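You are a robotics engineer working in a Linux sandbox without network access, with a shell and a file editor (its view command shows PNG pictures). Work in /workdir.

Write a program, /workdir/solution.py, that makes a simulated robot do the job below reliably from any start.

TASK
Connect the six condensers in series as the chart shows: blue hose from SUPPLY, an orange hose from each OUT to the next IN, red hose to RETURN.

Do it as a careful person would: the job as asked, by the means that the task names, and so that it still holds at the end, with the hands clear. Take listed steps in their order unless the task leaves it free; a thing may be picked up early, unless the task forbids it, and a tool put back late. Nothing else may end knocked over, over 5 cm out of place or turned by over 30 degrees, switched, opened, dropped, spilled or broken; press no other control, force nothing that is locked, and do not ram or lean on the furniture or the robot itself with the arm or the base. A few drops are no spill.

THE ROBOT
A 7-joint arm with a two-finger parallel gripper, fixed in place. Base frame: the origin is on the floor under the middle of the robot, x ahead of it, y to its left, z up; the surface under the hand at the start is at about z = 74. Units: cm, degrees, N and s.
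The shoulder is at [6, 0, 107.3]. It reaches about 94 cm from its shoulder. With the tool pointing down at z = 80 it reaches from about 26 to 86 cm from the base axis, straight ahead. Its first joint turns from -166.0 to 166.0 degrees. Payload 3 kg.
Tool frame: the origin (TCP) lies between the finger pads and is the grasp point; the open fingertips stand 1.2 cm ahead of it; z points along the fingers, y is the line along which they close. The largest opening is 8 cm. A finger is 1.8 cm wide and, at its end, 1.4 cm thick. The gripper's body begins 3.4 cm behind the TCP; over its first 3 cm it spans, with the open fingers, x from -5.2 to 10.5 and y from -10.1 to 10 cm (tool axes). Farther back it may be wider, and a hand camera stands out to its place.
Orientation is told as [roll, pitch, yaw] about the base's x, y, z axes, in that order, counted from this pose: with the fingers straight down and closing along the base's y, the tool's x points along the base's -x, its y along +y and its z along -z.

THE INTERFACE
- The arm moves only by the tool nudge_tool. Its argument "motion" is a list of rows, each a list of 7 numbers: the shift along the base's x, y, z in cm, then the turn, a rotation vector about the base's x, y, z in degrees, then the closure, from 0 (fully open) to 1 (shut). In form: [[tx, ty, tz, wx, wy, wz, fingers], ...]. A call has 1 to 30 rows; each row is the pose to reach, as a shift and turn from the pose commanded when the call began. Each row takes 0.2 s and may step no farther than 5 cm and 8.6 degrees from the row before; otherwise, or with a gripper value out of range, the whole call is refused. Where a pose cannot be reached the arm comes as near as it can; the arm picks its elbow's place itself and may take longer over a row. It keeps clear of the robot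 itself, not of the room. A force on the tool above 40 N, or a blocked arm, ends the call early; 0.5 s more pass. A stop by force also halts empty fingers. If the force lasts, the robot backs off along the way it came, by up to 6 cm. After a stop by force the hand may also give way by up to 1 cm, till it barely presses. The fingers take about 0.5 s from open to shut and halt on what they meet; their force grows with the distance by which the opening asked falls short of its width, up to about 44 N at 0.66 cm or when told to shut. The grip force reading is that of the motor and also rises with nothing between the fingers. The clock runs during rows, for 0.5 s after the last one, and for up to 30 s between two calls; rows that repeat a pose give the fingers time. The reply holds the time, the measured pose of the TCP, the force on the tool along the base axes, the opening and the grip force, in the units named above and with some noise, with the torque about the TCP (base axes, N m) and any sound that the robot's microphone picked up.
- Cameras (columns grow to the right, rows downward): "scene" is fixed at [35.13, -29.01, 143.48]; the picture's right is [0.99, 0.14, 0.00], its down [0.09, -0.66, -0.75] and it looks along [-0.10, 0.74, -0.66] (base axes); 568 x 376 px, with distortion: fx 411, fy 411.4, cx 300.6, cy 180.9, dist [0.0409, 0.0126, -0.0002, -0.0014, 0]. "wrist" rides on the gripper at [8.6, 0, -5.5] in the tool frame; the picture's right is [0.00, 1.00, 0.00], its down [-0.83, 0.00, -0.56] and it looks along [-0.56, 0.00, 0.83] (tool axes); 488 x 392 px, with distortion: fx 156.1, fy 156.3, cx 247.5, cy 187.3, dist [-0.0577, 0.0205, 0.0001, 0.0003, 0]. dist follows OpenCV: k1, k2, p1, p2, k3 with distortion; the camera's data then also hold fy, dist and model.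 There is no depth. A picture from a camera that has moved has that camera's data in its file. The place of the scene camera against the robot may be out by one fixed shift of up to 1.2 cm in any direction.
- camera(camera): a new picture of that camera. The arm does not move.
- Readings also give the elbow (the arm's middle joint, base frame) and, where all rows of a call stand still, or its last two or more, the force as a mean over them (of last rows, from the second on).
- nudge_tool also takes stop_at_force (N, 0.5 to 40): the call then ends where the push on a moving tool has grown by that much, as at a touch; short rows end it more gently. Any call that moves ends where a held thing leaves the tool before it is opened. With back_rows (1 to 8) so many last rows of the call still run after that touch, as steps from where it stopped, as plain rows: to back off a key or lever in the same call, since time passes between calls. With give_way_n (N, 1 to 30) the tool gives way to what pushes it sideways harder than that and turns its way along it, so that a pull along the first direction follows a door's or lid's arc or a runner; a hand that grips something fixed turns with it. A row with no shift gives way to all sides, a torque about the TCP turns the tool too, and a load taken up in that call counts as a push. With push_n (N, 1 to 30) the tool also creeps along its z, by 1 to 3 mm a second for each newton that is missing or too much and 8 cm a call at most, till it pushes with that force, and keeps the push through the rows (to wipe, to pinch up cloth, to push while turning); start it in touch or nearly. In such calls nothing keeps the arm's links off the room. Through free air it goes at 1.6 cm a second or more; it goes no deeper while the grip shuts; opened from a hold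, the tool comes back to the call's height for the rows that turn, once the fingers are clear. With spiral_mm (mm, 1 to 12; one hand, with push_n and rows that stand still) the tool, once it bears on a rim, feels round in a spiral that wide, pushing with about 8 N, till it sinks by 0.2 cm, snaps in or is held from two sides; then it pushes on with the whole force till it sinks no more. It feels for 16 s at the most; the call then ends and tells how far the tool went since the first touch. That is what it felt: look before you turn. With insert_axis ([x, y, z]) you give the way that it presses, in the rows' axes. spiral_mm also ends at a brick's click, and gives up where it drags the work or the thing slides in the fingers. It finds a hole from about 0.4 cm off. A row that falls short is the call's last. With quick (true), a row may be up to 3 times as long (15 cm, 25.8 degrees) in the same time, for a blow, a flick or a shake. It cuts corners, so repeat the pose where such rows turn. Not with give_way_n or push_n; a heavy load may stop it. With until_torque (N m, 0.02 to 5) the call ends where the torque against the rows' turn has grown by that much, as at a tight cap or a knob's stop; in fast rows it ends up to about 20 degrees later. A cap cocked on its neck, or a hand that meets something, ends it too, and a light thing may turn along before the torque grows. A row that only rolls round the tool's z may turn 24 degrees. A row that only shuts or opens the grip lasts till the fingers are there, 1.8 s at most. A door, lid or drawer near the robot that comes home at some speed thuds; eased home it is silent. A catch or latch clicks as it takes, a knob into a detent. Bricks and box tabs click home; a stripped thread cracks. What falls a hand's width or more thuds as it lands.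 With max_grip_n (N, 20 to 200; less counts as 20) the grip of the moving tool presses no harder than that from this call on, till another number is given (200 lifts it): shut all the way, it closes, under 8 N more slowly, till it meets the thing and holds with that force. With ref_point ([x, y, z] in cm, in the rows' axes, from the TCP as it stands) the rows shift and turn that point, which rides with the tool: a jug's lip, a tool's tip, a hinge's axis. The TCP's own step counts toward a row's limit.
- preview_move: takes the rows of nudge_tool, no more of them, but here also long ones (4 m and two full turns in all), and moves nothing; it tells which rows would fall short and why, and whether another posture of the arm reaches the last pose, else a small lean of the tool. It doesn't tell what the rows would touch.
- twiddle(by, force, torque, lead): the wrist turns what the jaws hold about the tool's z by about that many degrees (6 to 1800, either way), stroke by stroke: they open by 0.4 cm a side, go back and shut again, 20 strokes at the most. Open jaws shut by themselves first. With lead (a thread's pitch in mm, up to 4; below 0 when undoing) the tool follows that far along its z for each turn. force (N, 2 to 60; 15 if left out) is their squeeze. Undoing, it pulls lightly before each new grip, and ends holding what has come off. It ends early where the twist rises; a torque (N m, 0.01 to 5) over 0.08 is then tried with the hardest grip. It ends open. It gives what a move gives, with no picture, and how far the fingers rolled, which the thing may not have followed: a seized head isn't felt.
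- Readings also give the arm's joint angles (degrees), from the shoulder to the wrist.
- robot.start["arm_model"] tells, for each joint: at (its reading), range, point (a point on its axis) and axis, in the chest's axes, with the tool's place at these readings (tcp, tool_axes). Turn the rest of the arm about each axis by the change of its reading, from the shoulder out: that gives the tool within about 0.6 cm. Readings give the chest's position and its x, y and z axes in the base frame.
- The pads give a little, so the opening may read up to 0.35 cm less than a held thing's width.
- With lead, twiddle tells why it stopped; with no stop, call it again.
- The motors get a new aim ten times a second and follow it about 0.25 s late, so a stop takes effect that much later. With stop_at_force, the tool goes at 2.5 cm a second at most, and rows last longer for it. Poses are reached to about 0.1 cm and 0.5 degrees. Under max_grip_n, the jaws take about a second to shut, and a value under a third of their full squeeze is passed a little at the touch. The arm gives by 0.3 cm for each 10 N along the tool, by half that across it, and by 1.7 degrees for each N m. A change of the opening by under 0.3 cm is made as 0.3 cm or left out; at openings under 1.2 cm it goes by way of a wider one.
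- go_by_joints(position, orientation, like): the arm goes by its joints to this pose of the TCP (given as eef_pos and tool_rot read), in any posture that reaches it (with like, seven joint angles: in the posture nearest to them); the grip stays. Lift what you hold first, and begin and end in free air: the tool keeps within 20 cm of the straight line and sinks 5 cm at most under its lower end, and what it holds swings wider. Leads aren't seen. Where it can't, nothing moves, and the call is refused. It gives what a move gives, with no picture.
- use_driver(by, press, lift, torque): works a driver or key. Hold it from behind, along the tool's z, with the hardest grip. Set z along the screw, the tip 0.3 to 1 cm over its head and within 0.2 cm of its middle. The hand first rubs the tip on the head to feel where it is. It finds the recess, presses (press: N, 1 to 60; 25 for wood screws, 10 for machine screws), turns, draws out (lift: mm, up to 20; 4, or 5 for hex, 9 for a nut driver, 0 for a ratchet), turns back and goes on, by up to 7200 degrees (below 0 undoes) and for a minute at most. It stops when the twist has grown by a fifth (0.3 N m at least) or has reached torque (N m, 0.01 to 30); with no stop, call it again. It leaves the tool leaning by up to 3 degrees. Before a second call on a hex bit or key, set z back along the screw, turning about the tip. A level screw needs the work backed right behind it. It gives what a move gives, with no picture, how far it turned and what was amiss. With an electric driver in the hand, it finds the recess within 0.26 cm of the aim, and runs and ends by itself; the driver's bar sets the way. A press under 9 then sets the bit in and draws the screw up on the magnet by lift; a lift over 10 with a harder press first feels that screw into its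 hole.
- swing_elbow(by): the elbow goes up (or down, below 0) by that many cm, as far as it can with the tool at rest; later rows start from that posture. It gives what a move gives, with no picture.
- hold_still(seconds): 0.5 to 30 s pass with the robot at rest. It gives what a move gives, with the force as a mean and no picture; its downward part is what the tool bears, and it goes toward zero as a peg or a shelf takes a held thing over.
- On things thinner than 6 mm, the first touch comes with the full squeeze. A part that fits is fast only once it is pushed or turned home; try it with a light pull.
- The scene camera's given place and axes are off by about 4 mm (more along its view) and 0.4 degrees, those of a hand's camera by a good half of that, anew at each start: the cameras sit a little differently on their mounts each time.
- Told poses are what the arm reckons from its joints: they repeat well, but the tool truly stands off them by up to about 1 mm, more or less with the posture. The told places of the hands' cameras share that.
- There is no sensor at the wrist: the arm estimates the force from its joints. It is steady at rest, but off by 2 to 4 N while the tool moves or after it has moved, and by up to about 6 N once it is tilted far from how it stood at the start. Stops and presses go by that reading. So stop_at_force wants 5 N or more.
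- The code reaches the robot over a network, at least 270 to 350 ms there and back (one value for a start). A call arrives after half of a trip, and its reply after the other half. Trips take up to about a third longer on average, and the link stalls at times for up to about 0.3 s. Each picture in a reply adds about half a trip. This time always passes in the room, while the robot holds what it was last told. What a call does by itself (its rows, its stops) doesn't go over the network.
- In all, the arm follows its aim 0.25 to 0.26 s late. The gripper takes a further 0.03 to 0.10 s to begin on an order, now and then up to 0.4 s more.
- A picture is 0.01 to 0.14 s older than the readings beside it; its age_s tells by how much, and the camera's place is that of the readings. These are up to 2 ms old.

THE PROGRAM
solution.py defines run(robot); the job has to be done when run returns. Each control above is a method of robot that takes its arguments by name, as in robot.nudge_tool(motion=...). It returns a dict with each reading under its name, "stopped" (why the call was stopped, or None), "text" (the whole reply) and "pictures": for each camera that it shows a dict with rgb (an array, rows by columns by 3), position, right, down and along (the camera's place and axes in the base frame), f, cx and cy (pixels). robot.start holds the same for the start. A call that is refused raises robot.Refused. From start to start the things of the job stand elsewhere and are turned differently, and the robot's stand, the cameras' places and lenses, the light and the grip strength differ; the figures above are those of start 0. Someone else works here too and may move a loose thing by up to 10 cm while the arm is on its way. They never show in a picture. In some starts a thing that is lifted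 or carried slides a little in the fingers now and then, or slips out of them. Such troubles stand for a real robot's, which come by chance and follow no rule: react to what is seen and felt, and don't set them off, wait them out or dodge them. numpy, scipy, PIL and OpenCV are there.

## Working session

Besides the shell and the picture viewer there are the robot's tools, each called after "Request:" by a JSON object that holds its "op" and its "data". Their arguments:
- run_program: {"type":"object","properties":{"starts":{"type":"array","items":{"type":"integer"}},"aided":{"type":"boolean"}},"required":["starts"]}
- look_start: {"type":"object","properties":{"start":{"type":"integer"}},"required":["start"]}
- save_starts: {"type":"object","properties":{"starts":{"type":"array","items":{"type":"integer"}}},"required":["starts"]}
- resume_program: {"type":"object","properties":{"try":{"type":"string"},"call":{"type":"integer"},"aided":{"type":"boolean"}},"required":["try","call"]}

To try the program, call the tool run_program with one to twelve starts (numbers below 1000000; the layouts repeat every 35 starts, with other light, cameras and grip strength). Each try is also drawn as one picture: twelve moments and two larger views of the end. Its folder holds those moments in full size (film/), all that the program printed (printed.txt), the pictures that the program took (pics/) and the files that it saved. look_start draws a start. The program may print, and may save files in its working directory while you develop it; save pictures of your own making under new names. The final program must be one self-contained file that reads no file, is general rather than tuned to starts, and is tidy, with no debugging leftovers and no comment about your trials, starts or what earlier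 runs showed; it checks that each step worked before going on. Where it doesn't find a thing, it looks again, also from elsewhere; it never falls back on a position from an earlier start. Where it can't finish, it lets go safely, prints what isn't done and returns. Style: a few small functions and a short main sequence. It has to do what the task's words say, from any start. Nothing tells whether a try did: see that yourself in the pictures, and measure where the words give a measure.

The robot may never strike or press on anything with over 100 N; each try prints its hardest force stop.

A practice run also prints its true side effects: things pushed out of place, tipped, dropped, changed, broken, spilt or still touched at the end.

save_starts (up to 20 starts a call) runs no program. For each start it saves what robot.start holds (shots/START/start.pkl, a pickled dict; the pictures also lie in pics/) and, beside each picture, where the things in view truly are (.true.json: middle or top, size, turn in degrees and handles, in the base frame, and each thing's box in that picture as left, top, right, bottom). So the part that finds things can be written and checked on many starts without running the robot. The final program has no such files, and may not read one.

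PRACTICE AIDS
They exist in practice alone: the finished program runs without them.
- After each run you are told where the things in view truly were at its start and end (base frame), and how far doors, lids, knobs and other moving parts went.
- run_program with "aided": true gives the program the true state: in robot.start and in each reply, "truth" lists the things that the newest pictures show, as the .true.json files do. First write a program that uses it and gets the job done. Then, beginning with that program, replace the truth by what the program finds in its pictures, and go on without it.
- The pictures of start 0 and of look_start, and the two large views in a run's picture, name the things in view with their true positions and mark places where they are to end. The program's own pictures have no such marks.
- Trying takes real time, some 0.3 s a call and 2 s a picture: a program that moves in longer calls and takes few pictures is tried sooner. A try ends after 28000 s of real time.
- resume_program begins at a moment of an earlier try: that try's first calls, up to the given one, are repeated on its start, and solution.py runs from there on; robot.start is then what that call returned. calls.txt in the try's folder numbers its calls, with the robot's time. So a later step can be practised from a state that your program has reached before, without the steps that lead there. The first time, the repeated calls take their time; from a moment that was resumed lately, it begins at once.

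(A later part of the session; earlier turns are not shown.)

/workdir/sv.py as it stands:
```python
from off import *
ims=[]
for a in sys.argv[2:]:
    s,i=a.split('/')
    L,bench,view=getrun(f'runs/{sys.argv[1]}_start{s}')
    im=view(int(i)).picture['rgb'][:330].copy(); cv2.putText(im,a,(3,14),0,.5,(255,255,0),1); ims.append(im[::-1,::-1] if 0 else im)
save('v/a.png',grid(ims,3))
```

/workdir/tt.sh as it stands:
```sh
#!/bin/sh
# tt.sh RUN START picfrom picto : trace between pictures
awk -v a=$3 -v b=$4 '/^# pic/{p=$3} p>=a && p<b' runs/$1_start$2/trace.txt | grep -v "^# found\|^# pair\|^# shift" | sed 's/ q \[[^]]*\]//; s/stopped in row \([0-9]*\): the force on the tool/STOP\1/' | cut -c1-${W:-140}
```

Request:
{"op": "run_program", "data": {"starts": [3,7,44,48,14,6,15,16,17,21,23,10], "aided": true}}

```text
start 3: the program ran to its end; ended at 1545 s after 838 calls; force stops 0; side effects: none; picture: runs/027_start3/film.png
truly, at the start (base frame, cm): blue hose middle [29.7, 55.2, 74.4]; hose coupling middle [22.4, 52.3, 74.6], turned -49.0 degrees; hose coupling middle [25.3, 49.0, 74.6], turned -50.0 degrees; orange hose middle [16.7, 69.1, 74.4]; hose coupling middle [9.4, 63.5, 74.6], turned -38.0 degrees; hose coupling middle [12.8, 60.7, 74.6], turned -39.0 degrees; orange hose middle [20.7, 58.9, 74.4]; hose coupling middle [13.1, 53.7, 74.6], turned -42.0 degrees; hose coupling middle [16.3, 50.8, 74.6], turned -42.0 degrees; orange hose middle [42.0, 33.6, 74.4]; hose coupling middle [36.0, 26.6, 74.6], turned -26.0 degrees; hose coupling middle [39.9, 24.6, 74.6], turned -27.0 degrees; orange hose middle [34.1, 45.2, 74.4]; hose coupling middle [26.3, 40.3, 74.6], turned -44.0 degrees; hose coupling middle [29.5, 37.2, 74.6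], turned -44.0 degrees; orange hose middle [61.2, 27.4, 74.4]
truly, at the end (base frame, cm): blue hose middle [29.0, 66.9, 87.3]; hose coupling middle [26.8, 68.3, 79.8], turned -38.0 degrees; hose coupling middle [30.2, 65.1, 79.9], turned -40.0 degrees; orange hose middle [49.6, 47.6, 88.8]; hose coupling middle [48.0, 48.6, 79.9], turned -75.0 degrees; hose coupling middle [50.6, 45.9, 79.9], turned -79.0 degrees; orange hose middle [34.1, 61.7, 88.8]; hose coupling middle [32.6, 62.9, 79.8], turned -53.0 degrees; hose coupling middle [35.4, 60.3, 79.8], turned -55.0 degrees; orange hose middle [44.7, 52.5, 88.9]; hose coupling middle [42.8, 53.4, 79.9], turned -55.0 degrees; hose coupling middle [45.6, 50.7, 79.9], turned -56.0 degrees; orange hose middle [39.3, 57.1, 88.8]; hose coupling middle [37.7, 58.1, 79.8], turned -56.0 degrees; hose coupling middle [40.5, 55.5, 79.8], turned -53.0 degrees; orange hose middle [54.7, 42.8, 88.8]
All hoses are connected.

start 7: the program ran to its end; ended at 1883 s after 1005 calls; force stops 0; side effects: none; picture: runs/027_start7/film.png
truly, at the start (base frame, cm): blue hose middle [56.5, 8.3, 77.3]; hose coupling middle [48.5, 9.0, 74.6], turned -81.0 degrees; hose coupling middle [49.1, 4.6, 74.6], turned -82.0 degrees; orange hose middle [52.3, 35.1, 74.4]; hose coupling middle [44.9, 40.2, 74.6], turned -113.0 degrees; hose coupling middle [44.0, 38.4, 74.6], turned -125.0 degrees; orange hose middle [49.7, 23.0, 74.8]; hose coupling middle [41.1, 24.6, 74.8], turned 69.0 degrees; hose coupling middle [41.0, 22.8, 74.7], turned 102.0 degrees; orange hose middle [50.3, -9.7, 74.4]; hose coupling middle [41.4, -7.2, 74.6], turned -92.0 degrees; hose coupling middle [41.2, -11.6, 74.6], turned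 -92.0 degrees; orange hose middle [50.4, 14.7, 74.4]; hose coupling middle [41.2, 15.4, 74.6], turned -81.0 degrees; hose coupling middle [41.9, 11.1, 74.6], turned -81.0 degrees; orange hose middle [52.4, -18.4, 74.4]
truly, at the end (base frame, cm): blue hose middle [59.6, 28.8, 87.4]; hose coupling middle [62.5, 30.8, 79.9], turned -96.0 degrees; hose coupling middle [62.5, 26.2, 79.9], turned -76.0 degrees; orange hose middle [62.7, 0.3, 88.8]; hose coupling middle [62.3, 2.0, 79.8], turned -81.0 degrees; hose coupling middle [62.3, -1.8, 79.9], turned -84.0 degrees; orange hose middle [62.6, -6.8, 88.8]; hose coupling middle [62.3, -5.0, 79.8], turned -95.0 degrees; hose coupling middle [62.2, -8.8, 79.9], turned -93.0 degrees; orange hose middle [62.8, 14.1, 88.8]; hose coupling middle [62.4, 16.0, 79.8], turned -99.0 degrees; hose coupling middle [62.4, 12.2, 79.8], turned -98.0 degrees; orange hose middle [62.8, 21.1, 88.8]; hose coupling middle [62.5, 23.0, 79.8], turned -100.0 degrees; hose coupling middle [62.4, 19.1, 79.8], turned -100.0 degrees; orange hose middle [63.1, 9.2, 88.0]
All hoses are connected.

start 44: the program ran to its end; ended at 2863 s after 1519 calls; force stops 1, the hardest at 40 N; side effects: none; picture: runs/027_start44/film.png
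truly, at the start (base frame, cm): blue hose middle [32.1, 56.4, 74.4]; hose coupling middle [23.8, 52.4, 74.6], turned -50.0 degrees; hose coupling middle [26.6, 49.0, 74.6], turned -50.0 degrees; orange hose middle [18.6, 69.0, 74.4]; hose coupling middle [10.2, 65.2, 74.6], turned -52.0 degrees; hose coupling middle [12.9, 61.7, 74.6], turned -52.0 degrees; orange hose middle [29.9, 64.5, 74.4]; hose coupling middle [27.3, 65.4, 74.7], turned -82.0 degrees; hose coupling middle [27.9, 61.0, 74.6], turned -81.0 degrees; orange hose middle [52.0, 39.4, 74.4]; hose coupling middle [43.9, 35.6, 74.6], turned -53.0 degrees; hose coupling middle [46.5, 32.1, 74.6], turned -53.0 degrees; orange hose middle [41.2, 56.8, 78.0]; hose coupling middle [38.0, 50.6, 74.7], turned -19.0 degrees; hose coupling middle [42.0, 49.1, 74.6], turned -21.0 degrees; orange hose middle [62.2, 32.1, 74.4]
truly, at the end (base frame, cm): blue hose middle [32.7, 71.4, 88.8]; hose coupling middle [34.1, 69.6, 79.8], turned -52.0 degrees; orange hose middle [48.1, 56.7, 88.8]; hose coupling middle [46.8, 58.0, 79.8], turned -35.0 degrees; hose coupling middle [49.6, 55.4, 79.8], turned -39.0 degrees; orange hose middle [28.1, 48.8, 75.0]; hose coupling middle [30.8, 47.5, 75.8], turned -120.0 degrees; hose coupling middle [30.5, 50.0, 75.2], turned -55.0 degrees; orange hose middle [37.8, 66.7, 88.6]; hose coupling middle [36.5, 67.5, 79.8], turned -54.0 degrees; hose coupling middle [39.3, 64.9, 79.9], turned -52.0 degrees; orange hose middle [55.5, 49.6, 86.3]; hose coupling middle [54.6, 50.8, 79.9], turned 36.0 degrees; hose coupling middle [52.0, 53.3, 79.9], turned 64.0 degrees; orange hose middle [44.5, 60.8, 88.5]; hose coupling middle [41.6, 62.7, 79.8], turned -54.0 degrees
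cap

start 48: the program ran to its end; ended at 1778 s after 925 calls; force stops 0; side effects: none; picture: runs/027_start48/film.png
truly, at the start (base frame, cm): blue hose middle [30.7, 57.8, 74.4]; hose coupling middle [24.1, 56.2, 74.6], turned -38.0 degrees; hose coupling middle [27.3, 53.5, 74.6], turned -39.0 degrees; orange hose middle [16.2, 65.6, 74.4]; hose coupling middle [7.6, 62.1, 74.6], turned -54.0 degrees; hose coupling middle [10.2, 58.6, 74.6], turned -54.0 degrees; orange hose middle [21.8, 55.4, 74.4]; hose coupling middle [17.5, 48.9, 74.6], turned -43.0 degrees; hose coupling middle [20.7, 45.9, 74.6], turned -42.0 degrees; orange hose middle [51.5, 32.0, 74.4]; hose coupling middle [42.3, 31.3, 74.6], turned -71.0 degrees; hose coupling middle [43.7, 27.1, 74.6], turned -72.0 degrees; orange hose middle [36.6, 51.9, 75.5]; hose coupling middle [33.9, 50.0, 74.8], turned -23.0 degrees; hose coupling middle [37.8, 48.4, 74.6], turned -21.0 degrees; orange hose middle [59.0, 33.8, 77.6]
truly, at the end (base frame, cm): blue hose middle [28.8, 69.0, 85.3]; hose coupling middle [25.3, 71.7, 79.8], turned -46.0 degrees; hose coupling middle [28.6, 68.5, 79.8], turned -45.0 degrees; orange hose middle [32.2, 64.9, 88.8]; hose coupling middle [30.9, 66.2, 79.8], turned -46.0 degrees; hose coupling middle [33.7, 63.6, 79.9], turned -45.0 degrees; orange hose middle [35.1, 63.3, 86.8]; hose coupling middle [36.1, 61.4, 79.9], turned -53.0 degrees; hose coupling middle [38.6, 58.8, 79.9], turned -47.0 degrees; orange hose middle [41.9, 55.5, 88.9]; hose coupling middle [41.0, 56.5, 79.9], turned -40.0 degrees; hose coupling middle [43.8, 53.9, 80.1], turned -49.0 degrees; orange hose middle [47.0, 50.3, 82.9]; hose coupling middle [45.9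, 51.6, 79.9], turned 40.0 degrees; hose coupling middle [48.9, 49.2, 79.9], turned 6.0 degrees; orange hose middle [49.5, 47.0, 87.2]
All hoses are connected.

start 14: the program ran to its end; ended at 2214 s after 1161 calls; force stops 0; side effects: none; picture: runs/027_start14/film.png
truly, at the start (base frame, cm): blue hose middle [26.9, 61.4, 74.4]; hose coupling middle [20.4, 58.1, 74.6], turned -19.0 degrees; hose coupling middle [24.4, 56.6, 74.6], turned -19.0 degrees; orange hose middle [14.8, 74.1, 74.4]; hose coupling middle [7.7, 73.0, 74.6], turned -65.0 degrees; hose coupling middle [9.5, 69.0, 74.6], turned -66.0 degrees; orange hose middle [21.0, 70.1, 77.7]; hose coupling middle [14.2, 65.8, 74.7], turned -42.0 degrees; hose coupling middle [17.5, 62.9, 74.6], turned -42.0 degrees; orange hose middle [44.3, 43.6, 76.6]; hose coupling middle [38.7, 40.2, 74.6], turned -41.0 degrees; hose coupling middle [42.1, 37.3, 74.7], turned -41.0 degrees; orange hose middle [37.1, 50.8, 76.9]; hose coupling middle [28.2, 51.5, 74.7], turned -75.0 degrees; hose coupling middle [29.5, 47.3, 74.6], turned -74.0 degrees; orange hose middle [44.4, 32.6, 74.4]
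truly, at the end (base frame, cm): blue hose middle [25.7, 73.5, 85.2]; hose coupling middle [21.8, 77.2, 79.8], turned -53.0 degrees; hose coupling middle [24.9, 73.7, 80.0], turned -47.0 degrees; orange hose middle [42.6, 54.9, 86.8]; hose coupling middle [41.2, 55.8, 79.8], turned -61.0 degrees; hose coupling middle [43.7, 53.0, 79.8], turned -56.0 degrees; orange hose middle [25.9, 67.9, 87.2]; hose coupling middle [27.0, 71.4, 79.8], turned -62.0 degrees; hose coupling middle [29.6, 68.5, 79.9], turned -33.0 degrees; orange hose middle [48.9, 48.8, 85.7]; hose coupling middle [45.9, 50.6, 79.8], turned 35.0 degrees; hose coupling middle [48.4, 48.0, 79.9], turned 42.0 degrees; orange hose middle [36.2, 57.5, 87.7]; hose coupling middle [36.5, 61.0, 79.9], turned -59.0 degrees; hose coupling middle [39.0, 58.2, 79.8], turned -51.0 degrees; orange hose middle [33.4, 65.0, 88.8]
All hoses are connected.

start 6: the program ran to its end; ended at 1490 s after 816 calls; force stops 1, the hardest at 40 N; side effects: none; picture: runs/027_start6/film.png
truly, at the start (base frame, cm): blue hose middle [25.3, 58.4, 74.4]; hose coupling middle [17.9, 53.0, 74.6], turned -42.0 degrees; hose coupling middle [20.1, 51.1, 74.6], turned -49.0 degrees; orange hose middle [14.7, 78.0, 74.4]; hose coupling middle [6.2, 74.4, 74.6], turned -53.0 degrees; hose coupling middle [8.8, 70.9, 74.6], turned -54.0 degrees; orange hose middle [29.9, 65.1, 76.8]; hose coupling middle [22.6, 61.1, 74.7], turned -51.0 degrees; hose coupling middle [25.3, 57.8, 74.7], turned -52.0 degrees; orange hose middle [47.0, 49.0, 77.3]; hose coupling middle [39.1, 46.1, 74.6], turned -50.0 degrees; hose coupling middle [41.9, 42.7, 74.7], turned -50.0 degrees; orange hose middle [30.7,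 53.8, 74.6]; hose coupling middle [27.9, 45.2, 74.6], turned -5.0 degrees; hose coupling middle [30.8, 44.7, 74.6], turned -12.0 degrees; orange hose middle [53.1, 37.5, 74.4]
truly, at the end (base frame, cm): blue hose middle [27.3, 77.8, 88.8]; hose coupling middle [28.9, 76.1, 79.9], turned 136.0 degrees; hose coupling middle [25.5, 79.5, 79.8], turned 132.0 degrees; orange hose middle [52.0, 52.8, 88.8]; hose coupling middle [50.6, 53.8, 79.8], turned -22.0 degrees; hose coupling middle [53.3, 51.1, 79.8], turned -37.0 degrees; orange hose middle [29.7, 70.9, 87.6]; hose coupling middle [31.1, 73.8, 79.9], turned -66.0 degrees; hose coupling middle [33.7, 71.1, 79.8], turned -35.0 degrees; orange hose middle [45.4, 55.1, 87.6]; hose coupling middle [45.8, 58.8, 79.8], turned -60.0 degrees; hose coupling middle [48.4, 56.1, 79.9], turned -39.0 degrees; orange hose middle [37.5, 67.7, 88.8]; hose coupling middle [36.0, 68.8, 79.8], turned -55.0 degrees; hose coupling middle [38.6, 66.1, 79.8], turned -53.0 degrees; orange hose middle [44.2, 60.5, 87.5]
All hoses are connected.

start 15: the program ran to its end; ended at 1406 s after 756 calls; force stops 0; side effects: none; picture: runs/027_start15/film.png
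truly, at the start (base frame, cm): blue hose middle [62.7, 22.4, 77.1]; hose coupling middle [55.5, 26.9, 74.6], turned -106.0 degrees; hose coupling middle [54.3, 22.6, 74.6], turned -106.0 degrees; orange hose middle [63.2, 48.6, 74.4]; hose coupling middle [54.3, 51.0, 74.6], turned -91.0 degrees; hose coupling middle [54.2, 46.6, 74.6], turned -91.0 degrees; orange hose middle [53.4, 22.7, 74.4]; hose coupling middle [45.2, 26.7, 74.6], turned -102.0 degrees; hose coupling middle [44.1, 22.4, 74.6], turned -102.0 degrees; orange hose middle [63.0, -4.5, 74.4]; hose coupling middle [56.0, -4.1, 74.6], turned -75.0 degrees; hose coupling middle [57.0, -8.3, 74.6], turned -76.0 degrees; orange hose middle [53.4, 13.7, 74.4]; hose coupling middle [44.2, 15.1, 74.6], turned -85.0 degrees; hose coupling middle [44.7, 10.7, 74.6], turned -86.0 degrees; orange hose middle [53.2, -13.0, 74.4]
truly, at the end (base frame, cm): blue hose middle [65.7, 38.0, 87.9]; hose coupling middle [68.4, 40.5, 79.8], turned -97.0 degrees; hose coupling middle [68.5, 35.9, 79.9], turned -80.0 degrees; orange hose middle [69.9, 10.0, 88.8]; hose coupling middle [69.4, 11.7, 79.8], turned -80.0 degrees; hose coupling middle [69.6, 7.9, 79.9], turned -81.0 degrees; orange hose middle [69.1, 30.8, 88.8]; hose coupling middle [68.7, 32.7, 79.9], turned -103.0 degrees; hose coupling middle [68.8, 28.9, 79.9], turned -100.0 degrees; orange hose middle [70.6, 2.9, 86.5]; hose coupling middle [69.7, 4.7, 79.8], turned -100.0 degrees; hose coupling middle [69.9, 0.9, 79.9], turned -96.0 degrees; orange hose middle [69.4, 23.8, 88.8]; hose coupling middle [68.9, 25.7, 79.8], turned -98.0 degrees; hose coupling middle [69.0, 21.9, 79.9], turned -96.0 degrees; orange hose middle [69.6, 16.8, 88.8]
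All hoses are connected.

start 16: the program ran to its end; ended at 2756 s after 1381 calls; force stops 1, the hardest at 40 N; side effects: none; picture: runs/027_start16/film.png
truly, at the start (base frame, cm): blue hose middle [22.5, 65.2, 77.7]; hose coupling middle [16.1, 60.7, 74.6], turned -39.0 degrees; hose coupling middle [19.5, 58.0, 74.6], turned -39.0 degrees; orange hose middle [9.3, 68.8, 74.4]; hose coupling middle [0.6, 65.7, 74.6], turned -56.0 degrees; hose coupling middle [3.1, 62.0, 74.6], turned -57.0 degrees; orange hose middle [16.5, 61.0, 74.4]; hose coupling middle [7.7, 58.8, 74.6], turned -66.0 degrees; hose coupling middle [9.5, 54.8, 74.6], turned -66.0 degrees; orange hose middle [43.1, 43.2, 76.6]; hose coupling middle [40.1, 35.2, 74.7], turned -8.0 degrees; hose coupling middle [44.4, 34.6, 74.6], turned -8.0 degrees; orange hose middle [30.7, 53.4, 74.4]; hose coupling middle [21.4, 53.9, 74.6], turned -52.0 degrees; hose coupling middle [24.1, 50.4, 74.6], turned -52.0 degrees; orange hose middle [46.4, 32.1, 74.4]
truly, at the end (base frame, cm): blue hose middle [27.2, 66.1, 85.3]; hose coupling middle [27.5, 67.8, 79.9], turned -4.0 degrees; hose coupling middle [24.3, 70.9, 79.9], turned 31.0 degrees; orange hose middle [41.2, 54.5, 88.9]; hose coupling middle [39.9, 55.6, 79.9], turned -36.0 degrees; hose coupling middle [42.6, 53.0, 80.0], turned -47.0 degrees; orange hose middle [31.1, 64.8, 88.8]; hose coupling middle [29.9, 65.4, 79.8], turned -54.0 degrees; hose coupling middle [32.6, 62.8, 79.9], turned -53.0 degrees; orange hose middle [46.3, 47.6, 88.1]; hose coupling middle [44.8, 50.8, 79.8], turned -63.0 degrees; hose coupling middle [47.7, 48.1, 79.9], turned -14.0 degrees; orange hose middle [54.0, 41.7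, 86.7]; hose coupling middle [49.9, 45.9, 79.8], turned -54.0 degrees; hose coupling middle [52.6, 43.3, 79.9], turned -54.0 degrees; orange hose middle [37.5, 58.6, 88.7]
cap

start 17: the program ran to its end; ended at 1403 s after 734 calls; force stops 0; side effects: none; picture: runs/027_start17/film.png
truly, at the start (base frame, cm): blue hose middle [26.3, 52.7, 74.4]; hose coupling middle [20.1, 49.1, 74.6], turned -22.0 degrees; hose coupling middle [24.1, 47.4, 74.6], turned -23.0 degrees; orange hose middle [14.6, 66.4, 74.4]; hose coupling middle [8.1, 65.6, 74.6], turned -58.0 degrees; hose coupling middle [10.3, 61.8, 74.6], turned -60.0 degrees; orange hose middle [15.6, 52.0, 74.4]; hose coupling middle [7.8, 47.1, 74.6], turned -44.0 degrees; hose coupling middle [11.0, 44.1, 74.6], turned -44.0 degrees; orange hose middle [44.5, 34.0, 76.8]; hose coupling middle [39.6, 26.8, 74.7], turned -24.0 degrees; hose coupling middle [43.6, 25.3, 74.6], turned -24.0 degrees; orange hose middle [29.9, 49.1, 76.6]; hose coupling middle [25.2, 42.0, 74.7], turned -16.0 degrees; hose coupling middle [29.4, 40.8, 74.6], turned -17.0 degrees; orange hose middle [48.6, 19.5, 74.4]
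truly, at the end (base frame, cm): blue hose middle [25.0, 64.5, 85.6]; hose coupling middle [21.3, 67.4, 79.9], turned -54.0 degrees; hose coupling middle [24.6, 64.1, 79.9], turned -47.0 degrees; orange hose middle [48.5, 40.4, 85.8]; hose coupling middle [46.7, 42.0, 79.8], turned -37.0 degrees; hose coupling middle [49.4, 39.4, 79.8], turned -36.0 degrees; orange hose middle [28.3, 60.4, 88.8]; hose coupling middle [26.8, 61.8, 79.8], turned -59.0 degrees; hose coupling middle [29.5, 59.1, 79.9], turned -55.0 degrees; orange hose middle [41.3, 45.0, 88.4]; hose coupling middle [41.7, 47.0, 79.9], turned -48.0 degrees; hose coupling middle [44.5, 44.4, 79.8], turned -43.0 degrees; orange hose middle [31.9, 53.4, 87.8]; hose coupling middle [31.8, 56.8, 79.8], turned -44.0 degrees; hose coupling middle [34.5, 54.2, 79.9], turned -38.0 degrees; orange hose middle [38.4, 50.8, 88.8]
All hoses are connected.

start 21: the program ran to its end; ended at 2472 s after 1261 calls; force stops 0; side effects: none; picture: runs/027_start21/film.png
truly, at the start (base frame, cm): blue hose middle [33.2, 56.6, 77.8]; hose coupling middle [26.7, 52.4, 74.6], turned -44.0 degrees; hose coupling middle [29.8, 49.3, 74.6], turned -44.0 degrees; orange hose middle [9.1, 68.2, 74.4]; hose coupling middle [0.2, 66.6, 74.6], turned -68.0 degrees; hose coupling middle [1.1, 64.3, 74.6], turned -77.0 degrees; orange hose middle [17.7, 57.6, 74.8]; hose coupling middle [9.7, 54.1, 74.8], turned 103.0 degrees; hose coupling middle [10.6, 52.5, 74.7], turned 136.0 degrees; orange hose middle [51.6, 39.6, 77.8]; hose coupling middle [43.6, 39.3, 74.6], turned -64.0 degrees; hose coupling middle [45.5, 35.4, 74.7], turned -65.0 degrees; orange hose middle [29.3, 48.7, 74.4]; hose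 coupling middle [21.9, 43.2, 74.6], turned -40.0 degrees; hose coupling middle [25.3, 40.4, 74.6], turned -40.0 degrees; orange hose middle [58.6, 34.4, 74.7]
truly, at the end (base frame, cm): blue hose middle [25.0, 69.1, 86.5]; hose coupling middle [25.9, 70.8, 79.9], turned 14.0 degrees; hose coupling middle [22.6, 73.9, 79.9], turned 41.0 degrees; orange hose middle [34.9, 62.8, 88.8]; hose coupling middle [33.3, 63.7, 79.8], turned -33.0 degrees; hose coupling middle [36.1, 61.1, 79.9], turned -35.0 degrees; orange hose middle [45.0, 53.1, 88.8]; hose coupling middle [43.5, 54.1, 79.8], turned -52.0 degrees; hose coupling middle [46.2, 51.5, 79.9], turned -49.0 degrees; orange hose middle [52.4, 50.4, 86.9]; hose coupling middle [51.3, 46.6, 79.8], turned 122.0 degrees; hose coupling middle [48.5, 49.2, 79.8], turned 111.0 degrees; orange hose middle [30.0, 67.5, 88.8]; hose coupling middle [28.3, 68.6, 79.8], turned -56.0 degrees; hose coupling middle [31.0, 65.9, 79.8], turned -54.0 degrees; orange hose middle [40.6, 55.7, 88.4]
All hoses are connected.

start 23: the program ran to its end; ended at 1281 s after 717 calls; force stops 0; side effects: none; picture: runs/027_start23/film.png
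truly, at the start (base frame, cm): blue hose middle [20.9, 57.0, 75.5]; hose coupling middle [12.5, 61.0, 74.7], turned -101.0 degrees; hose coupling middle [12.0, 54.6, 74.7], turned -91.0 degrees; orange hose middle [10.2, 71.6, 74.4]; hose coupling middle [1.0, 71.2, 74.6], turned -74.0 degrees; hose coupling middle [2.2, 67.0, 74.6], turned -74.0 degrees; orange hose middle [14.6, 55.0, 75.1]; hose coupling middle [6.0, 57.8, 74.6], turned -98.0 degrees; hose coupling middle [7.1, 58.8, 75.3], turned -131.0 degrees; orange hose middle [39.7, 36.9, 74.4]; hose coupling middle [32.5, 31.1, 74.6], turned -38.0 degrees; hose coupling middle [36.0, 28.4, 74.6], turned -38.0 degrees; orange hose middle [16.0, 54.0, 76.0]; hose coupling middle [9.7, 47.1, 74.7], turned -17.0 degrees; hose coupling middle [14.8, 44.7, 74.8], turned -26.0 degrees; orange hose middle [57.6, 32.6, 74.4]
truly, at the end (base frame, cm): blue hose middle [20.5, 75.0, 87.3]; hose coupling middle [20.7, 78.2, 79.9], turned -62.0 degrees; hose coupling middle [24.0, 74.9, 79.9], turned -45.0 degrees; orange hose middle [28.3, 72.0, 88.7]; hose coupling middle [26.3, 72.6, 79.8], turned -53.0 degrees; hose coupling middle [29.0, 69.9, 79.8], turned -38.0 degrees; orange hose middle [47.8, 51.8, 88.8]; hose coupling middle [46.1, 52.8, 79.8], turned -56.0 degrees; hose coupling middle [48.8, 50.2, 79.8], turned -58.0 degrees; orange hose middle [37.7, 61.7, 88.8]; hose coupling middle [36.2, 62.7, 79.8], turned -53.0 degrees; hose coupling middle [38.9, 60.1, 79.9], turned -51.0 degrees; orange hose middle [33.2, 67.1, 88.7]; hose coupling middle [31.2, 67.7, 79.8], turned -3.0 degrees; hose coupling middle [34.0, 65.0, 79.8], turned -50.0 degrees; orange hose middle [42.7, 56.7, 88.8]
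All hoses are connected.

start 10: the program ran to its end; ended at 2290 s after 1148 calls; force stops 0; side effects: none; picture: runs/027_start10/film.png
truly, at the start (base frame, cm): blue hose middle [32.7, 60.0, 76.8]; hose coupling middle [24.0, 59.1, 74.6], turned -66.0 degrees; hose coupling middle [25.8, 55.0, 74.6], turned -66.0 degrees; orange hose middle [8.7, 76.1, 74.4]; hose coupling middle [1.8, 70.0, 74.6], turned -35.0 degrees; hose coupling middle [5.4, 67.5, 74.6], turned -35.0 degrees; orange hose middle [24.4, 72.0, 79.3]; hose coupling middle [19.4, 69.6, 74.6], turned -42.0 degrees; hose coupling middle [22.7, 66.7, 74.6], turned -42.0 degrees; orange hose middle [47.9, 38.8, 76.0]; hose coupling middle [47.8, 42.0, 74.7], turned -160.0 degrees; hose coupling middle [44.3, 41.0, 74.8], turned -161.0 degrees; orange hose middle [28.1, 54.7, 74.4]; hose coupling middle [19.0, 53.1, 74.6], turned -66.0 degrees; hose coupling middle [20.8, 49.1, 74.6], turned -67.0 degrees; orange hose middle [51.5, 32.7, 74.4]
truly, at the end (base frame, cm): blue hose middle [25.3, 73.6, 88.0]; hose coupling middle [25.3, 77.1, 79.8], turned -63.0 degrees; hose coupling middle [28.6, 73.8, 79.9], turned -51.0 degrees; orange hose middle [47.1, 55.0, 88.8]; hose coupling middle [45.7, 56.6, 79.8], turned -52.0 degrees; hose coupling middle [48.4, 53.9, 79.8], turned -54.0 degrees; orange hose middle [46.1, 58.1, 84.4]; hose coupling middle [43.6, 59.2, 79.9], turned 49.0 degrees; hose coupling middle [40.8, 61.4, 79.9], turned 70.0 degrees; orange hose middle [51.6, 50.5, 83.3]; hose coupling middle [50.6, 51.7, 79.8], turned 38.0 degrees; hose coupling middle [53.4, 49.2, 79.9], turned 3.0 degrees; orange hose middle [32.5, 70.4, 88.8]; hose coupling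 middle [30.9, 71.5, 79.8], turned -53.0 degrees; hose coupling middle [33.6, 68.8, 79.8], turned -54.0 degrees; orange hose middle [37.4, 65.4, 88.8]
All hoses are connected.
```

```bash
cd /workdir; python3 sm.py 027 44 16 21 14 10 7 | sed 's/ J[-0-9]*>[-0-9]*/j/g; s/jjj*/jj/g' | cut -c1-1000
```

```text
== 44jj
 L0@130 g13(0.79)H out2.7/46/-0.97 p0.S c(4.0,-4.2,-1.4|0.8)j g21(0.86)H.S
 L2@496 D28 g35(0.42) g42(0.86)H out2.7/47/-0.90 p2.S c(3.1,-4.2,-1.6|0.88) g50(0.87)H out2.8/41/-1.11.S
 L4@1071 g59(0.82)H out3.0/55/-0.40 p4j...S!POP!thud c(-4.6,-7.0,-3.2|0.88) g67(0.87)j V75:.#### lost[4] g82(0.85)H out2.7/47/-0.95 p4.S c(5.0,-4.5,-2.8|0.9) g90(0.88)H out2.8/40/-0.67.S
 L6@1748 D98 g105(0.87)H out2.6/48/-1.00 p7j.S c(-4.0,-4.2,-1.2|0.85) g113(0.79)H.S
 L8@2132 D120 g127(0.86)H out2.4/49/-0.90H out1.9/52/-0.97 g136(0.87) sink0.1 sink0.0 sink0.2H out2.4/48/-1.21 p8j. regripSj c(2.9,-4.5,-2.9|0.85) g144(0.87)H out2.5/53/-1.37 c(2.0,-4.6,-2.9|0.86) g151(0.89)H out2.6/40/-1.46j c(1.4,-4.6,-2.8|0.86) g158(0.86)H out2.5/61/-0.80..S
 L10@2996 D166 D172 g179(0.88) sink0.6H out2.2/49/-0.89 p11@@@@j.. regripS!40N nospinjj c(-2.5,-3.4,1.9|0.64)jj g192(0.76) unplugjj c(-0.9,-1.1,1.9|0.63) unplug!POPj g204(0.69) sink-0.1H out0.8/68/-0.47 y0/62j g209(0.76)j y33/56 g213(0.8) sink-0.3 sink0.1 y0/48 y-25/62 y30/48 y20/64 g217(0.82)H out2.7/65/-0.51 p11@@@@jj......jj D225 g232(0.87)H out1.5/68/-0.15 y0/62 y33/56 y0/48 y-25/62 y30/48 y20/64 D242 D248 g255(0.86)H out2.6/46/-0.82 p11@@@@..S nospinjj unplug!POP p11@@.S nospinjj c(-12.5,-8.9,3.8|0.52)jj g279(0.27) unplugjj!POP D285jj END@5867
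== 16jj
 L0@121j D12 D18j D24 D30 D36 D42 g49(0.81)H out2.6/49/-0.91 p0.S c(1.9,-4.5,-2.8|0.72) g57(0.79)H out2.2/54/-0.93H out2.2/51/-0.91.S
 L2@1424 g67(0.86)H out2.6/48/-0.91 p2.S c(3.4,-4.2,-0.8|0.82) g75(0.8)H.S
 L4@1767 g83(0.88)H out2.7/47/-0.78 p4.S c(5.1,-4.2,-1.6|0.88) g91(0.87)H out3.0/43/-0.95.S
 L6@2043 D99 D105 g112(0.85)H out2.6/49/-0.93 p7j.S c(-4.1,-4.2,-1.6|0.87)j g120(0.88)H out2.7/43/-0.97.S
 L8@2559 g129(0.87)H out2.6/46/-0.84 p8.S c(1.4,-9.5,-3.7|0.87) g137(0.87)jj c(-8.8,-11.7,-1.1|0.5)jj g143(0.3)jj unplug!POP p8@@.S c(3.7,-9.6,-2.7|0.82)jj g155(0.28) c(5.4,-7.9,-2.8|0.6) g161(0.29)j c(4.5,-8.4,-3.0|0.81) g167(0.11) unplug!POP g174(0.87)H out2.7/41/-0.56 p8.Sj c(4.4,-7.4,-3.5|0.88) g182(0.87)j c(-9.0,-11.9,-1.1|0.5)jj g188(0.26)jj c(2.7,-7.1,-3.7|0.87) g194(0.84)H out3.2/63/0.08. regripS
 L10@4374 D202jj D208j D214 g221(0.86)H out2.7/55/-0.97 p10j.S c(7.1,-4.5,-2.9|0.87) g229(0.82)H out2.8/42/-0.90.S
 L12@5096j D237!slip D243 g250(0.79)H out2.5/55/-1.26 p12 loose loose!40N D260 g267(0.78) sink-0.1 sink0.5H out2.1/56/-1.14 p12.S END@5819
== 21jj
 L0@114 D12 g19(0.75)H out2.5/51/-0.68 p0.S!POP V31:? lost[] anew0 D37j D43jj g50(0.76)H out2.5/46/-0.82 p0j.S c(3.2,-4.5,-2.9|0.7) g58(0.76)H out2.0/54/-0.94H out1.9/53/-0.85 c(2.3,-4.2,-1.7|0.7) g66(0.74)H out2.2/52/-1.15...S
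 L2@1493 g75(0.86)H out2.6/48/-0.86 p2j.S c(3.1,-4.2,-1.0|0.79) g83(0.78)H.S
 L4@1832 D90 D96 g103(0.84)H out2.7/48/-0.75 p5j.S c(-3.9,-4.2,-1.6|0.81) g111(0.79)H out2.7/46/-1.05.S
 L6@2323 D119 g126(0.86)H out2.6/50/-0.65 p7.S!POP!thud c(-10.3,-3.4,-3.5|0.53)j V143:.###### lost[7] D149 g156(0.87)H out2.7/47/-0.76 p6.S c(5.6,-4.5,-2.8|0.85) g164(0.8)H out2.7/43/-0.57.S
 L8@3104 D172 D178 D184 D190 g197(0.85)H out2.7/49/-0.80 p8.S c(3.0,-4.2,-1.4|0.83)j g205(0.82)H.S
 L10@3778 D212 D218jj g225(0.83)H out2.6/48/-0.94 p10.Sj c(6.2,-4.3,-2.0|0.81) g233(0.75)H out2.7/42/-0.90.S
 L12@4270 g242(0.76)H out2.6/48/-0.79 p12.Sj c(4.0,-4.2,-1.3|0.76) g250(0.83)H.Sjj V265:###########?## lost[] END@4645
== 14jj
 L0@116 D12 D18 D24 D30 g37(0.78)H out2.7/49/-0.96 p1....S c(-0.2,-4.5,-3.0|0.6) g45(0.25)j c(-0.3,-4.5,-3.0|0.61) g51(0.56)H out2.5/49/-1.59 c(0.1,-4.5,-3.0|0.77) g58(0.79)H out2.9/47/-1.48 unplug c(-0.1,-4.4,-2.6|0.78) g65(0.61)H out3.0/46/-1.46 unplugj c(-0.6,-4.5,-2.8|0.78) g72(0.62)H out2.9/45/-1.20. regripS
 L2@1554 D80!slip D86 g93(0.85)H out2.6/55/-0.87 p3j.S c(-7.0,-4.8,-2.8|0.86) g101(0.87)H out2.5/64/-0.60..S
 L4@2135 g110(0.88)H out2.7/48/-0.84 p4.S c(4.2,-4.2,-1.6|0.83) g118(0.85)H out2.7/42/-0.97.S
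 L6@2480 D126 g133(0.83)H out2.7/49/-0.92 p7.S c(-2.8,-4.5,-2.8|0.85) g141(0.84)H out2.5/46/-1.03....... regrip regripS
 L8@2884 D149 g156(0.85)H out2.7/47/-0.94 p8jj.S c(2.1,-4.5,-2.8|0.86) g164(0.76)H out2.8/44/-0.84.S
 L10@3490 D172 g179(0.85) y0/62 g183(0.84)H out2.9/60/-0.98 p11@@@@. regripSj c(-0.9,-4.2,0.2|0.73) g191(0.73)H.S
 L12@4067 g199(0.77)H out2.7/49/-0.95 p12.S c(4.6,-4.2,-1.7|0.74)j g207(0.79)H out2.7/45/-1.03.Sjj V223:############## lost[] END@4511
== 10jj
 L0@125 D12 D18 D24 D30 g37(0.78)H out2.6/53/-0.92 p0.S c(3.0,-4.4,-2.8|0.73) g45(0.81)H out2.6/49/-0.78.S
 L2@1200 g54(0.87)H out2.7/47/-0.84 p2j.S c(4.1,-4.2,-1.2|0.85) g62(0.8)H.S
 L4@1519 g70(0.87)H out2.7/47/-0.83 p4.S c(3.3,-4.2,-0.6|0.84) g78(0.74)H.S
 L6@1807 D85 g92(0.85)H out2.8/41/-0.96 p7.S c(2.9,-4.6,-2.8|0.91) g100(0.8)H out2.9/47/-0.82..S
 L8@2254 g109(0.86)H out2.8/38/-0.88 p8jj.S c(3.8,-4.1,-1.6|0.84)j g117(0.87)H out2.7/43/-1.00.S hooked
 L10@2632jj g126(0.85)jj y0/62jj g130(0.78)jj y33/56 g134(0.71)jj g144(0.88)j y0/62 g148(0.81)jj y33/56 y0/48 g152(0.8)jj y-25/62 g156(0.84)H out2.7/70/-0.87jj y30/48 y20/64 g161(0.8)jj shake g174(0.84)H out3.3/41/-0.36 p11@@@@.S nospinjj c(-1.6,-4.3,-1.3|0.65) g182(0.76)H loose loosej c(-3.4,-4.2,0.1|0.64) g191(0.81) c(-2.5,-4.2,0.1|0.68) g197(0.74)H.S
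 L12@4116 g205(0.78)H out2.7/49/-0.89 p12.Sj c(3.7,-4.4,-2.8|0.81) g213(0.78)H out2.8/43/-0.45..Sjj V229:############## lost[] END@4581
== 7jj
 L0@161j g13(0.78)H out2.6/54/-0.84 p0!slip g21(0.8)H out2.5/57/-0.83 p1.Sjj c(-3.5,-4.4,-2.8|0.75) g29(0.8)H out2.6/49/-0.76...S
 L2@688j g38(0.86)H out2.7/48/-0.79 p2.S c(3.7,-4.2,-0.8|0.79) g46(0.68)H.S
 L4@1082j g54(0.87)H out2.7/47/-0.71 p4.S c(3.6,-4.2,-1.4|0.79) g62(0.76)H.S
 L6@1375j D69 g76(0.87)H out2.8/46/-0.78 p6.S c(0.6,-4.2,-1.5|0.84) g84(0.78)H.S
 L8@1764 D91j D97 D103 g110(0.86)H out2.7/47/-0.80 p9.S c(-4.0,-4.3,-1.8|0.84) g118(0.84)H out2.8/43/-0.95.S
 L10@2357 D126 D132 D138 D144 D150 g157(0.86)H out2.7/50/-0.84 p10!slip g165(0.84)H out2.8/45/-0.73 p10.S c(3.3,-4.2,-0.1|0.78) g173(0.61)H.S
 L12@3115 g181(0.77)H out2.7/50/-0.86 p12.S c(3.1,-4.4,-2.9|0.75) g189(0.77)H out2.8/46/-0.99.S hooked hooked V205:############## lost[] END@3530
```

```bash
cd /workdir; for x in "44 61 63" "21 21 23" "21 128 130"; do set -- $x; echo "== $x"; W=110 ./tt.sh 027 $1 $2 $3 | grep -A16 snap | head -22; done; python3 sv.py 027 44/59 44/60 44/61 21/19 21/21 21/22 21/126 21/128 21/129
```

```text
== 44 61 63
t 582.2 [14.81, -0.15, 2.33] e 0.93 0.6 F [3, -2, 22] g 1.19 37 snap 
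t 583.4 [14.82, -0.14, 2.33] e 0.15 0.3 F [0, 0, 7] g 1.19 37  
t 585.9 [14.82, -0.14, 2.34] e 0.01 0.1 F [-1, 0, 1] g 1.87 0  
t 587.3 [15.27, -0.15, 2.6] e 0.17 0.4 F [0, 0, 1] g 2.89 0  
t 588.7 [15.28, -0.19, 2.55] e 0.07 0.0 F [0, 0, 1] g 2.89 0  
t 590.9 [14.01, -7.87, 3.66] e 0.17 0.2 F [-1, 2, -1] g 2.89 0  
t 592.2 [4.78, -10.66, 7.61] e 0.20 0.2 F [0, 0, 1] g 1.29 0 pop, thud 
t 593.4 [4.75, -10.44, 7.52] e 0.08 0.3 F [0, 0, 2] g 1.29 0  
# pic 62 wall 1374
t 595.5 [13.2, -10.51, 7.46] e 0.08 0.3 F [-1, 0, 0] g 1.29 0  
== 21 21 23
t 208.9 [-0.14, -0.77, 1.62] e 0.89 0.7 F [2, -3, 19] g 1.16 38 snap 
t 210.2 [-0.13, -0.76, 1.63] e 0.16 0.4 F [-1, 0, 5] g 1.16 38  
t 212.3 [-0.13, -0.76, 1.63] e 0.00 0.1 F [-2, 1, 0] g 1.86 0  
t 213.7 [0.39, -0.85, 1.9] e 0.13 0.1 F [-2, 0, 1] g 2.87 0  
t 215.2 [0.39, -0.84, 1.89] e 0.01 0.0 F [-2, 0, 1] g 2.87 0  
t 217.7 [-0.73, -8.27, 2.86] e 0.49 1.2 F [0, 7, -5] g 2.87 0  
t 219.1 [-9.94, -10.94, 7.69] e 0.56 0.9 F [0, 2, -1] g 1.25 0 pop 
t 220.3 [-9.62, -10.4, 7.49] e 0.11 0.3 F [-2, 0, -1] g 1.25 0  
# pic 22 wall 578
t 222.5 [-1.33, -10.51, 7.51] e 0.02 0.2 F [-1, 1, -1] g 1.25 0  
== 21 128 130
t 1277.8 [25.75, -0.75, 1.73] e 0.91 0.7 F [-1, -1, 21] g 1.19 38 snap 
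t 1279.0 [25.75, -0.73, 1.74] e 0.16 0.3 F [-2, 0, 5] g 1.19 38  
t 1280.7 [25.77, -0.75, 1.58] e 0.16 0.5 F [-1, 1, 1] g 1.88 0  
t 1282.1 [26.27, -0.66, 2.05] e 0.07 0.0 F [-2, -1, 0] g 2.87 0  
t 1283.5 [26.27, -0.67, 2.05] e 0.01 0.0 F [-1, -1, 0] g 2.87 0  
t 1285.7 [27.37, -8.41, 3.11] e 0.16 0.3 F [-2, 4, -1] g 2.87 0  
t 1287.2 [27.41, -13.14, 12.04] e 0.15 0.4 F [-1, 1, 0] g 1.28 0 pop 
t 1289.1 [11.71, -13.04, 12.01] e 0.09 0.5 F [-2, 1, 1] g 1.28 0 thud 
t 1290.3 [11.85, -10.49, 7.56] e 0.08 0.3 F [-1, 2, 0] g 1.28 0  
t 1291.6 [11.79, -10.45, 7.48] e 0.05 0.3 F [-2, 2, 1] g 1.28 0  
# pic 129 wall 2659
t 1293.8 [20.18, -10.51, 7.52] e 0.05 0.4 F [-3, 2, 0] g 1.28 0  
```

View /workdir/v/a.png

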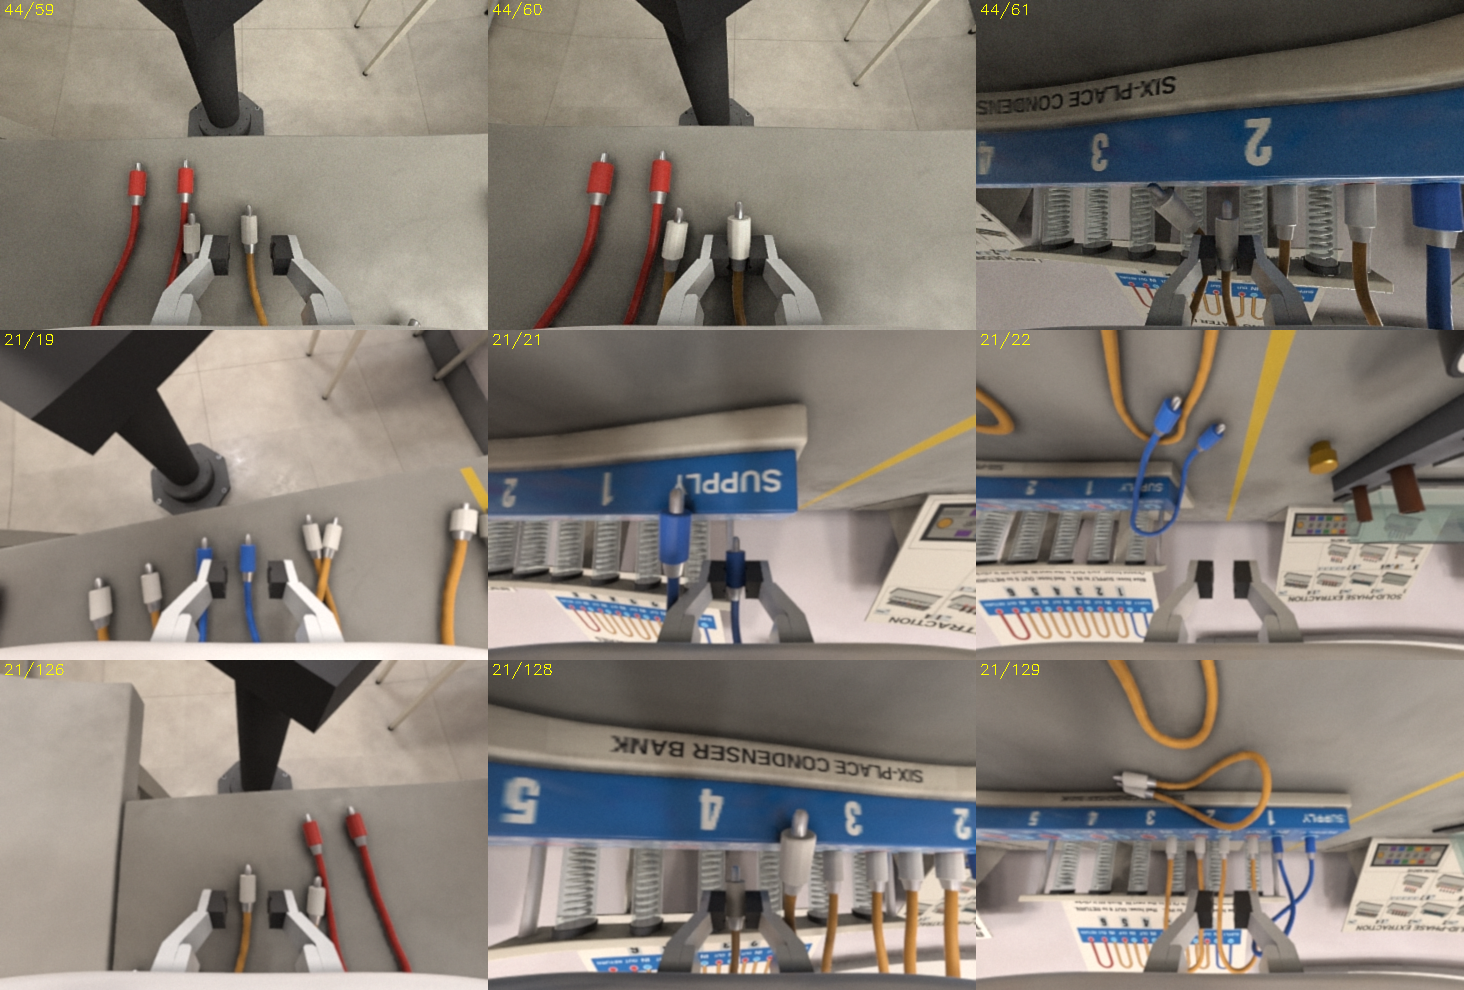

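```bash
cd /workdir; python3 sv.py 027 16/129 16/134 16/136 16/137 16/155 16/182 14/43 14/45 14/51 14/52 14/59 14/66; W=150 ./tt.sh 027 16 136 138 | head -24;  W=150 ./tt.sh 027 14 57 61 | grep -v "EV J" | head -48
```

```text
# pic 136 wall 2810
# candidate [1.4, -9.5, -3.7] [-0.7, -0.6, -0.4] 0.87 -0.25 True
# grasp (0.48, [30.72, -9.63, -2.69], [-0.46, 0.04, -0.89], [-0.0, 0.58, -0.81], 2.6, True)
t 1350.7 [36.79, -12.98, 12.99] e 0.03 0.1 F [1, 0, 0] g 2.58 0  
t 1352.9 [30.75, -13.75, 12.01] e 0.05 0.5 F [2, 0, 1] g 2.58 0  
t 1354.4 [30.61, -13.7, 2.94] e 0.12 0.1 F [1, -1, 1] g 2.58 0  
t 1356.9 [30.76, -11.34, -0.25] e 0.06 0.5 F [1, -2, 1] g 2.58 0  
# pic 137 wall 2838
# close [30.27, -9.5, -3.7] [-0.69, -0.59, -0.42] -> [30.28, -9.5, -3.7] [-0.69, -0.6, -0.42] [30.28, -9.63, -3.52] 0.87
t 1359.1 [30.78, -10.72, -1.2] e 0.08 0.2 F [1, 0, 2] g 2.58 0  
t 1360.5 [30.77, -9.99, -2.17] e 0.06 0.1 F [-2, -2, 2] g 2.58 0  
t 1362.6 [30.71, -9.67, -2.49] e 0.70 0.1 F [0, -2, 3] g 2.58 0  STOP6 changed by as much as was asked; the commanded pose now lies on the row's line,
# touch -0.2
t 1363.9 [30.69, -9.77, -2.47] e 0.07 0.1 F [0, -1, 2] g 2.58 0  
t 1365.9 [30.7, -9.82, -2.43] e 0.07 0.1 F [0, -1, 1] g 0.0 26  
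t 1367.5 [30.74, -9.83, -2.45] e 0.04 0.1 F [0, -1, 0] g 2.6 0  
t 1369.7 [30.75, -14.45, 4.05] e 0.04 0.1 F [-1, 1, 1] g 2.6 0  
t 1371.2 [30.71, -14.37, 12.04] e 0.09 0.3 F [2, 0, 1] g 1.4 0  
t 1373.1 [25.28, -13.76, 11.96] e 0.06 0.3 F [2, -2, 1] g 1.4 0  
# EV J-63>-60
t 1374.7 [25.27, -13.73, 12.01] e 0.01 0.3 F [2, -1, 1] g 1.4 0  
t 1376.5 [19.83, -13.02, 11.99] e 0.04 0.1 F [2, -1, 3] g 1.4 0  
t 1377.8 [19.75, -10.54, 7.49] e 0.06 0.5 F [1, -1, 3] g 1.4 0  
t 1379.0 [19.81, -10.44, 7.48] e 0.07 0.2 F [1, -1, 2] g 1.4 0  
# pic 57 wall 1264
# candidate [0.1, -4.5, -3.0] [0.5, -0.2, -0.8] 0.77 -0.25 True
# grasp (0.12, [4.85, -5.23, -1.9], [0.0, 0.5, -0.87], [-0.19, 0.95, -0.26], 3.07, True)
t 557.3 [10.3, -13.03, 12.91] e 0.07 0.3 F [1, 0, -2] g 3.05 0  
t 559.1 [6.15, -13.06, 12.07] e 0.09 0.2 F [1, -1, -2] g 3.05 0  
t 560.8 [6.25, -11.83, -0.08] e 0.07 0.2 F [2, -1, -2] g 3.05 0  
t 563.5 [5.42, -8.07, -1.13] e 0.01 0.5 F [1, 0, -3] g 3.05 0  
# pic 58 wall 1288
# close [4.8, -4.55, -3.01] [0.53, -0.19, -0.83] -> [4.8, -4.54, -2.99] [0.54, -0.18, -0.83] [4.86, -4.63, -3.03] 0.79
t 565.8 [5.25, -6.92, -1.5] e 0.07 0.5 F [2, -2, -2] g 3.05 0  
t 567.2 [4.86, -5.79, -1.71] e 0.11 0.0 F [3, 0, -2] g 3.05 0  
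t 569.5 [4.82, -5.55, -1.86] e 0.81 0.0 F [3, -1, -2] g 3.05 0  STOP7 changed by as much as was asked; the commanded pose now lies on the row's line, 
# touch -0.31
t 570.7 [4.92, -5.61, -1.83] e 0.09 0.0 F [2, -1, -2] g 3.05 0  
t 572.4 [4.92, -5.61, -1.74] e 0.09 0.2 F [2, -1, -1] g 1.29 17  
t 573.9 [4.93, -5.61, -1.73] e 0.01 0.1 F [3, 0, 0] g 1.23 31  
# held [-0.31, 0.0, 1.63] [0.75, -0.0, 0.67]
# pic 59 wall 1316
# in hand [-0.31, 0.0, 1.63] [0.75, -0.0, 0.67] -> [-0.33, -0.2, 1.69] 47.97 1.03
# EV out2.9/47/-1.48
t 575.6 [4.63, -5.67, -1.56] e 0.16 0.1 F [2, -1, -3] g 1.18 31  
t 577.3 [4.62, -5.67, -1.55] e 0.02 0.0 F [2, -1, -3] g 3.08 0  
t 579.6 [6.27, -13.31, 0.48] e 0.14 0.1 F [1, -3, -1] g 3.08 0  
# EV unplug
t 581.1 [4.65, -7.28, 1.73] e 0.06 0.3 F [1, -2, -1] g 2.58 0  
t 584.3 [4.47, -2.41, 1.99] e 0.47 0.5 F [1, -8, 4] g 2.63 1  
t 586.1 [4.49, -1.8, 2.27] e 1.07 0.2 F [3, -8, 3] g 2.6 0  STOP4 changed by as much as was asked; the commanded pose now lies on the row's line, as f
t 588.5 [4.44, -1.9, 2.43] e 0.20 0.0 F [2, -2, -1] g 3.53 0  
t 590.7 [4.6, -9.52, 2.07] e 0.55 0.1 F [1, -1, -2] g 3.61 0  
t 592.4 [4.6, -12.98, 12.04] e 0.04 0.1 F [1, -1, -3] g 1.32 0  
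t 594.2 [-6.75, -13.04, 11.98] e 0.11 0.2 F [3, -2, -3] g 1.32 0  
t 595.4 [-6.57, -10.45, 7.5] e 0.09 0.3 F [2, -1, -2] g 1.32 0  
t 596.6 [-6.72, -10.47, 7.54] e 0.08 0.2 F [2, 0, -2] g 1.32 0  
# pic 60 wall 1366
t 598.9 [1.7, -10.52, 7.48] e 0.04 0.2 F [3, -1, -2] g 1.32 0  
```

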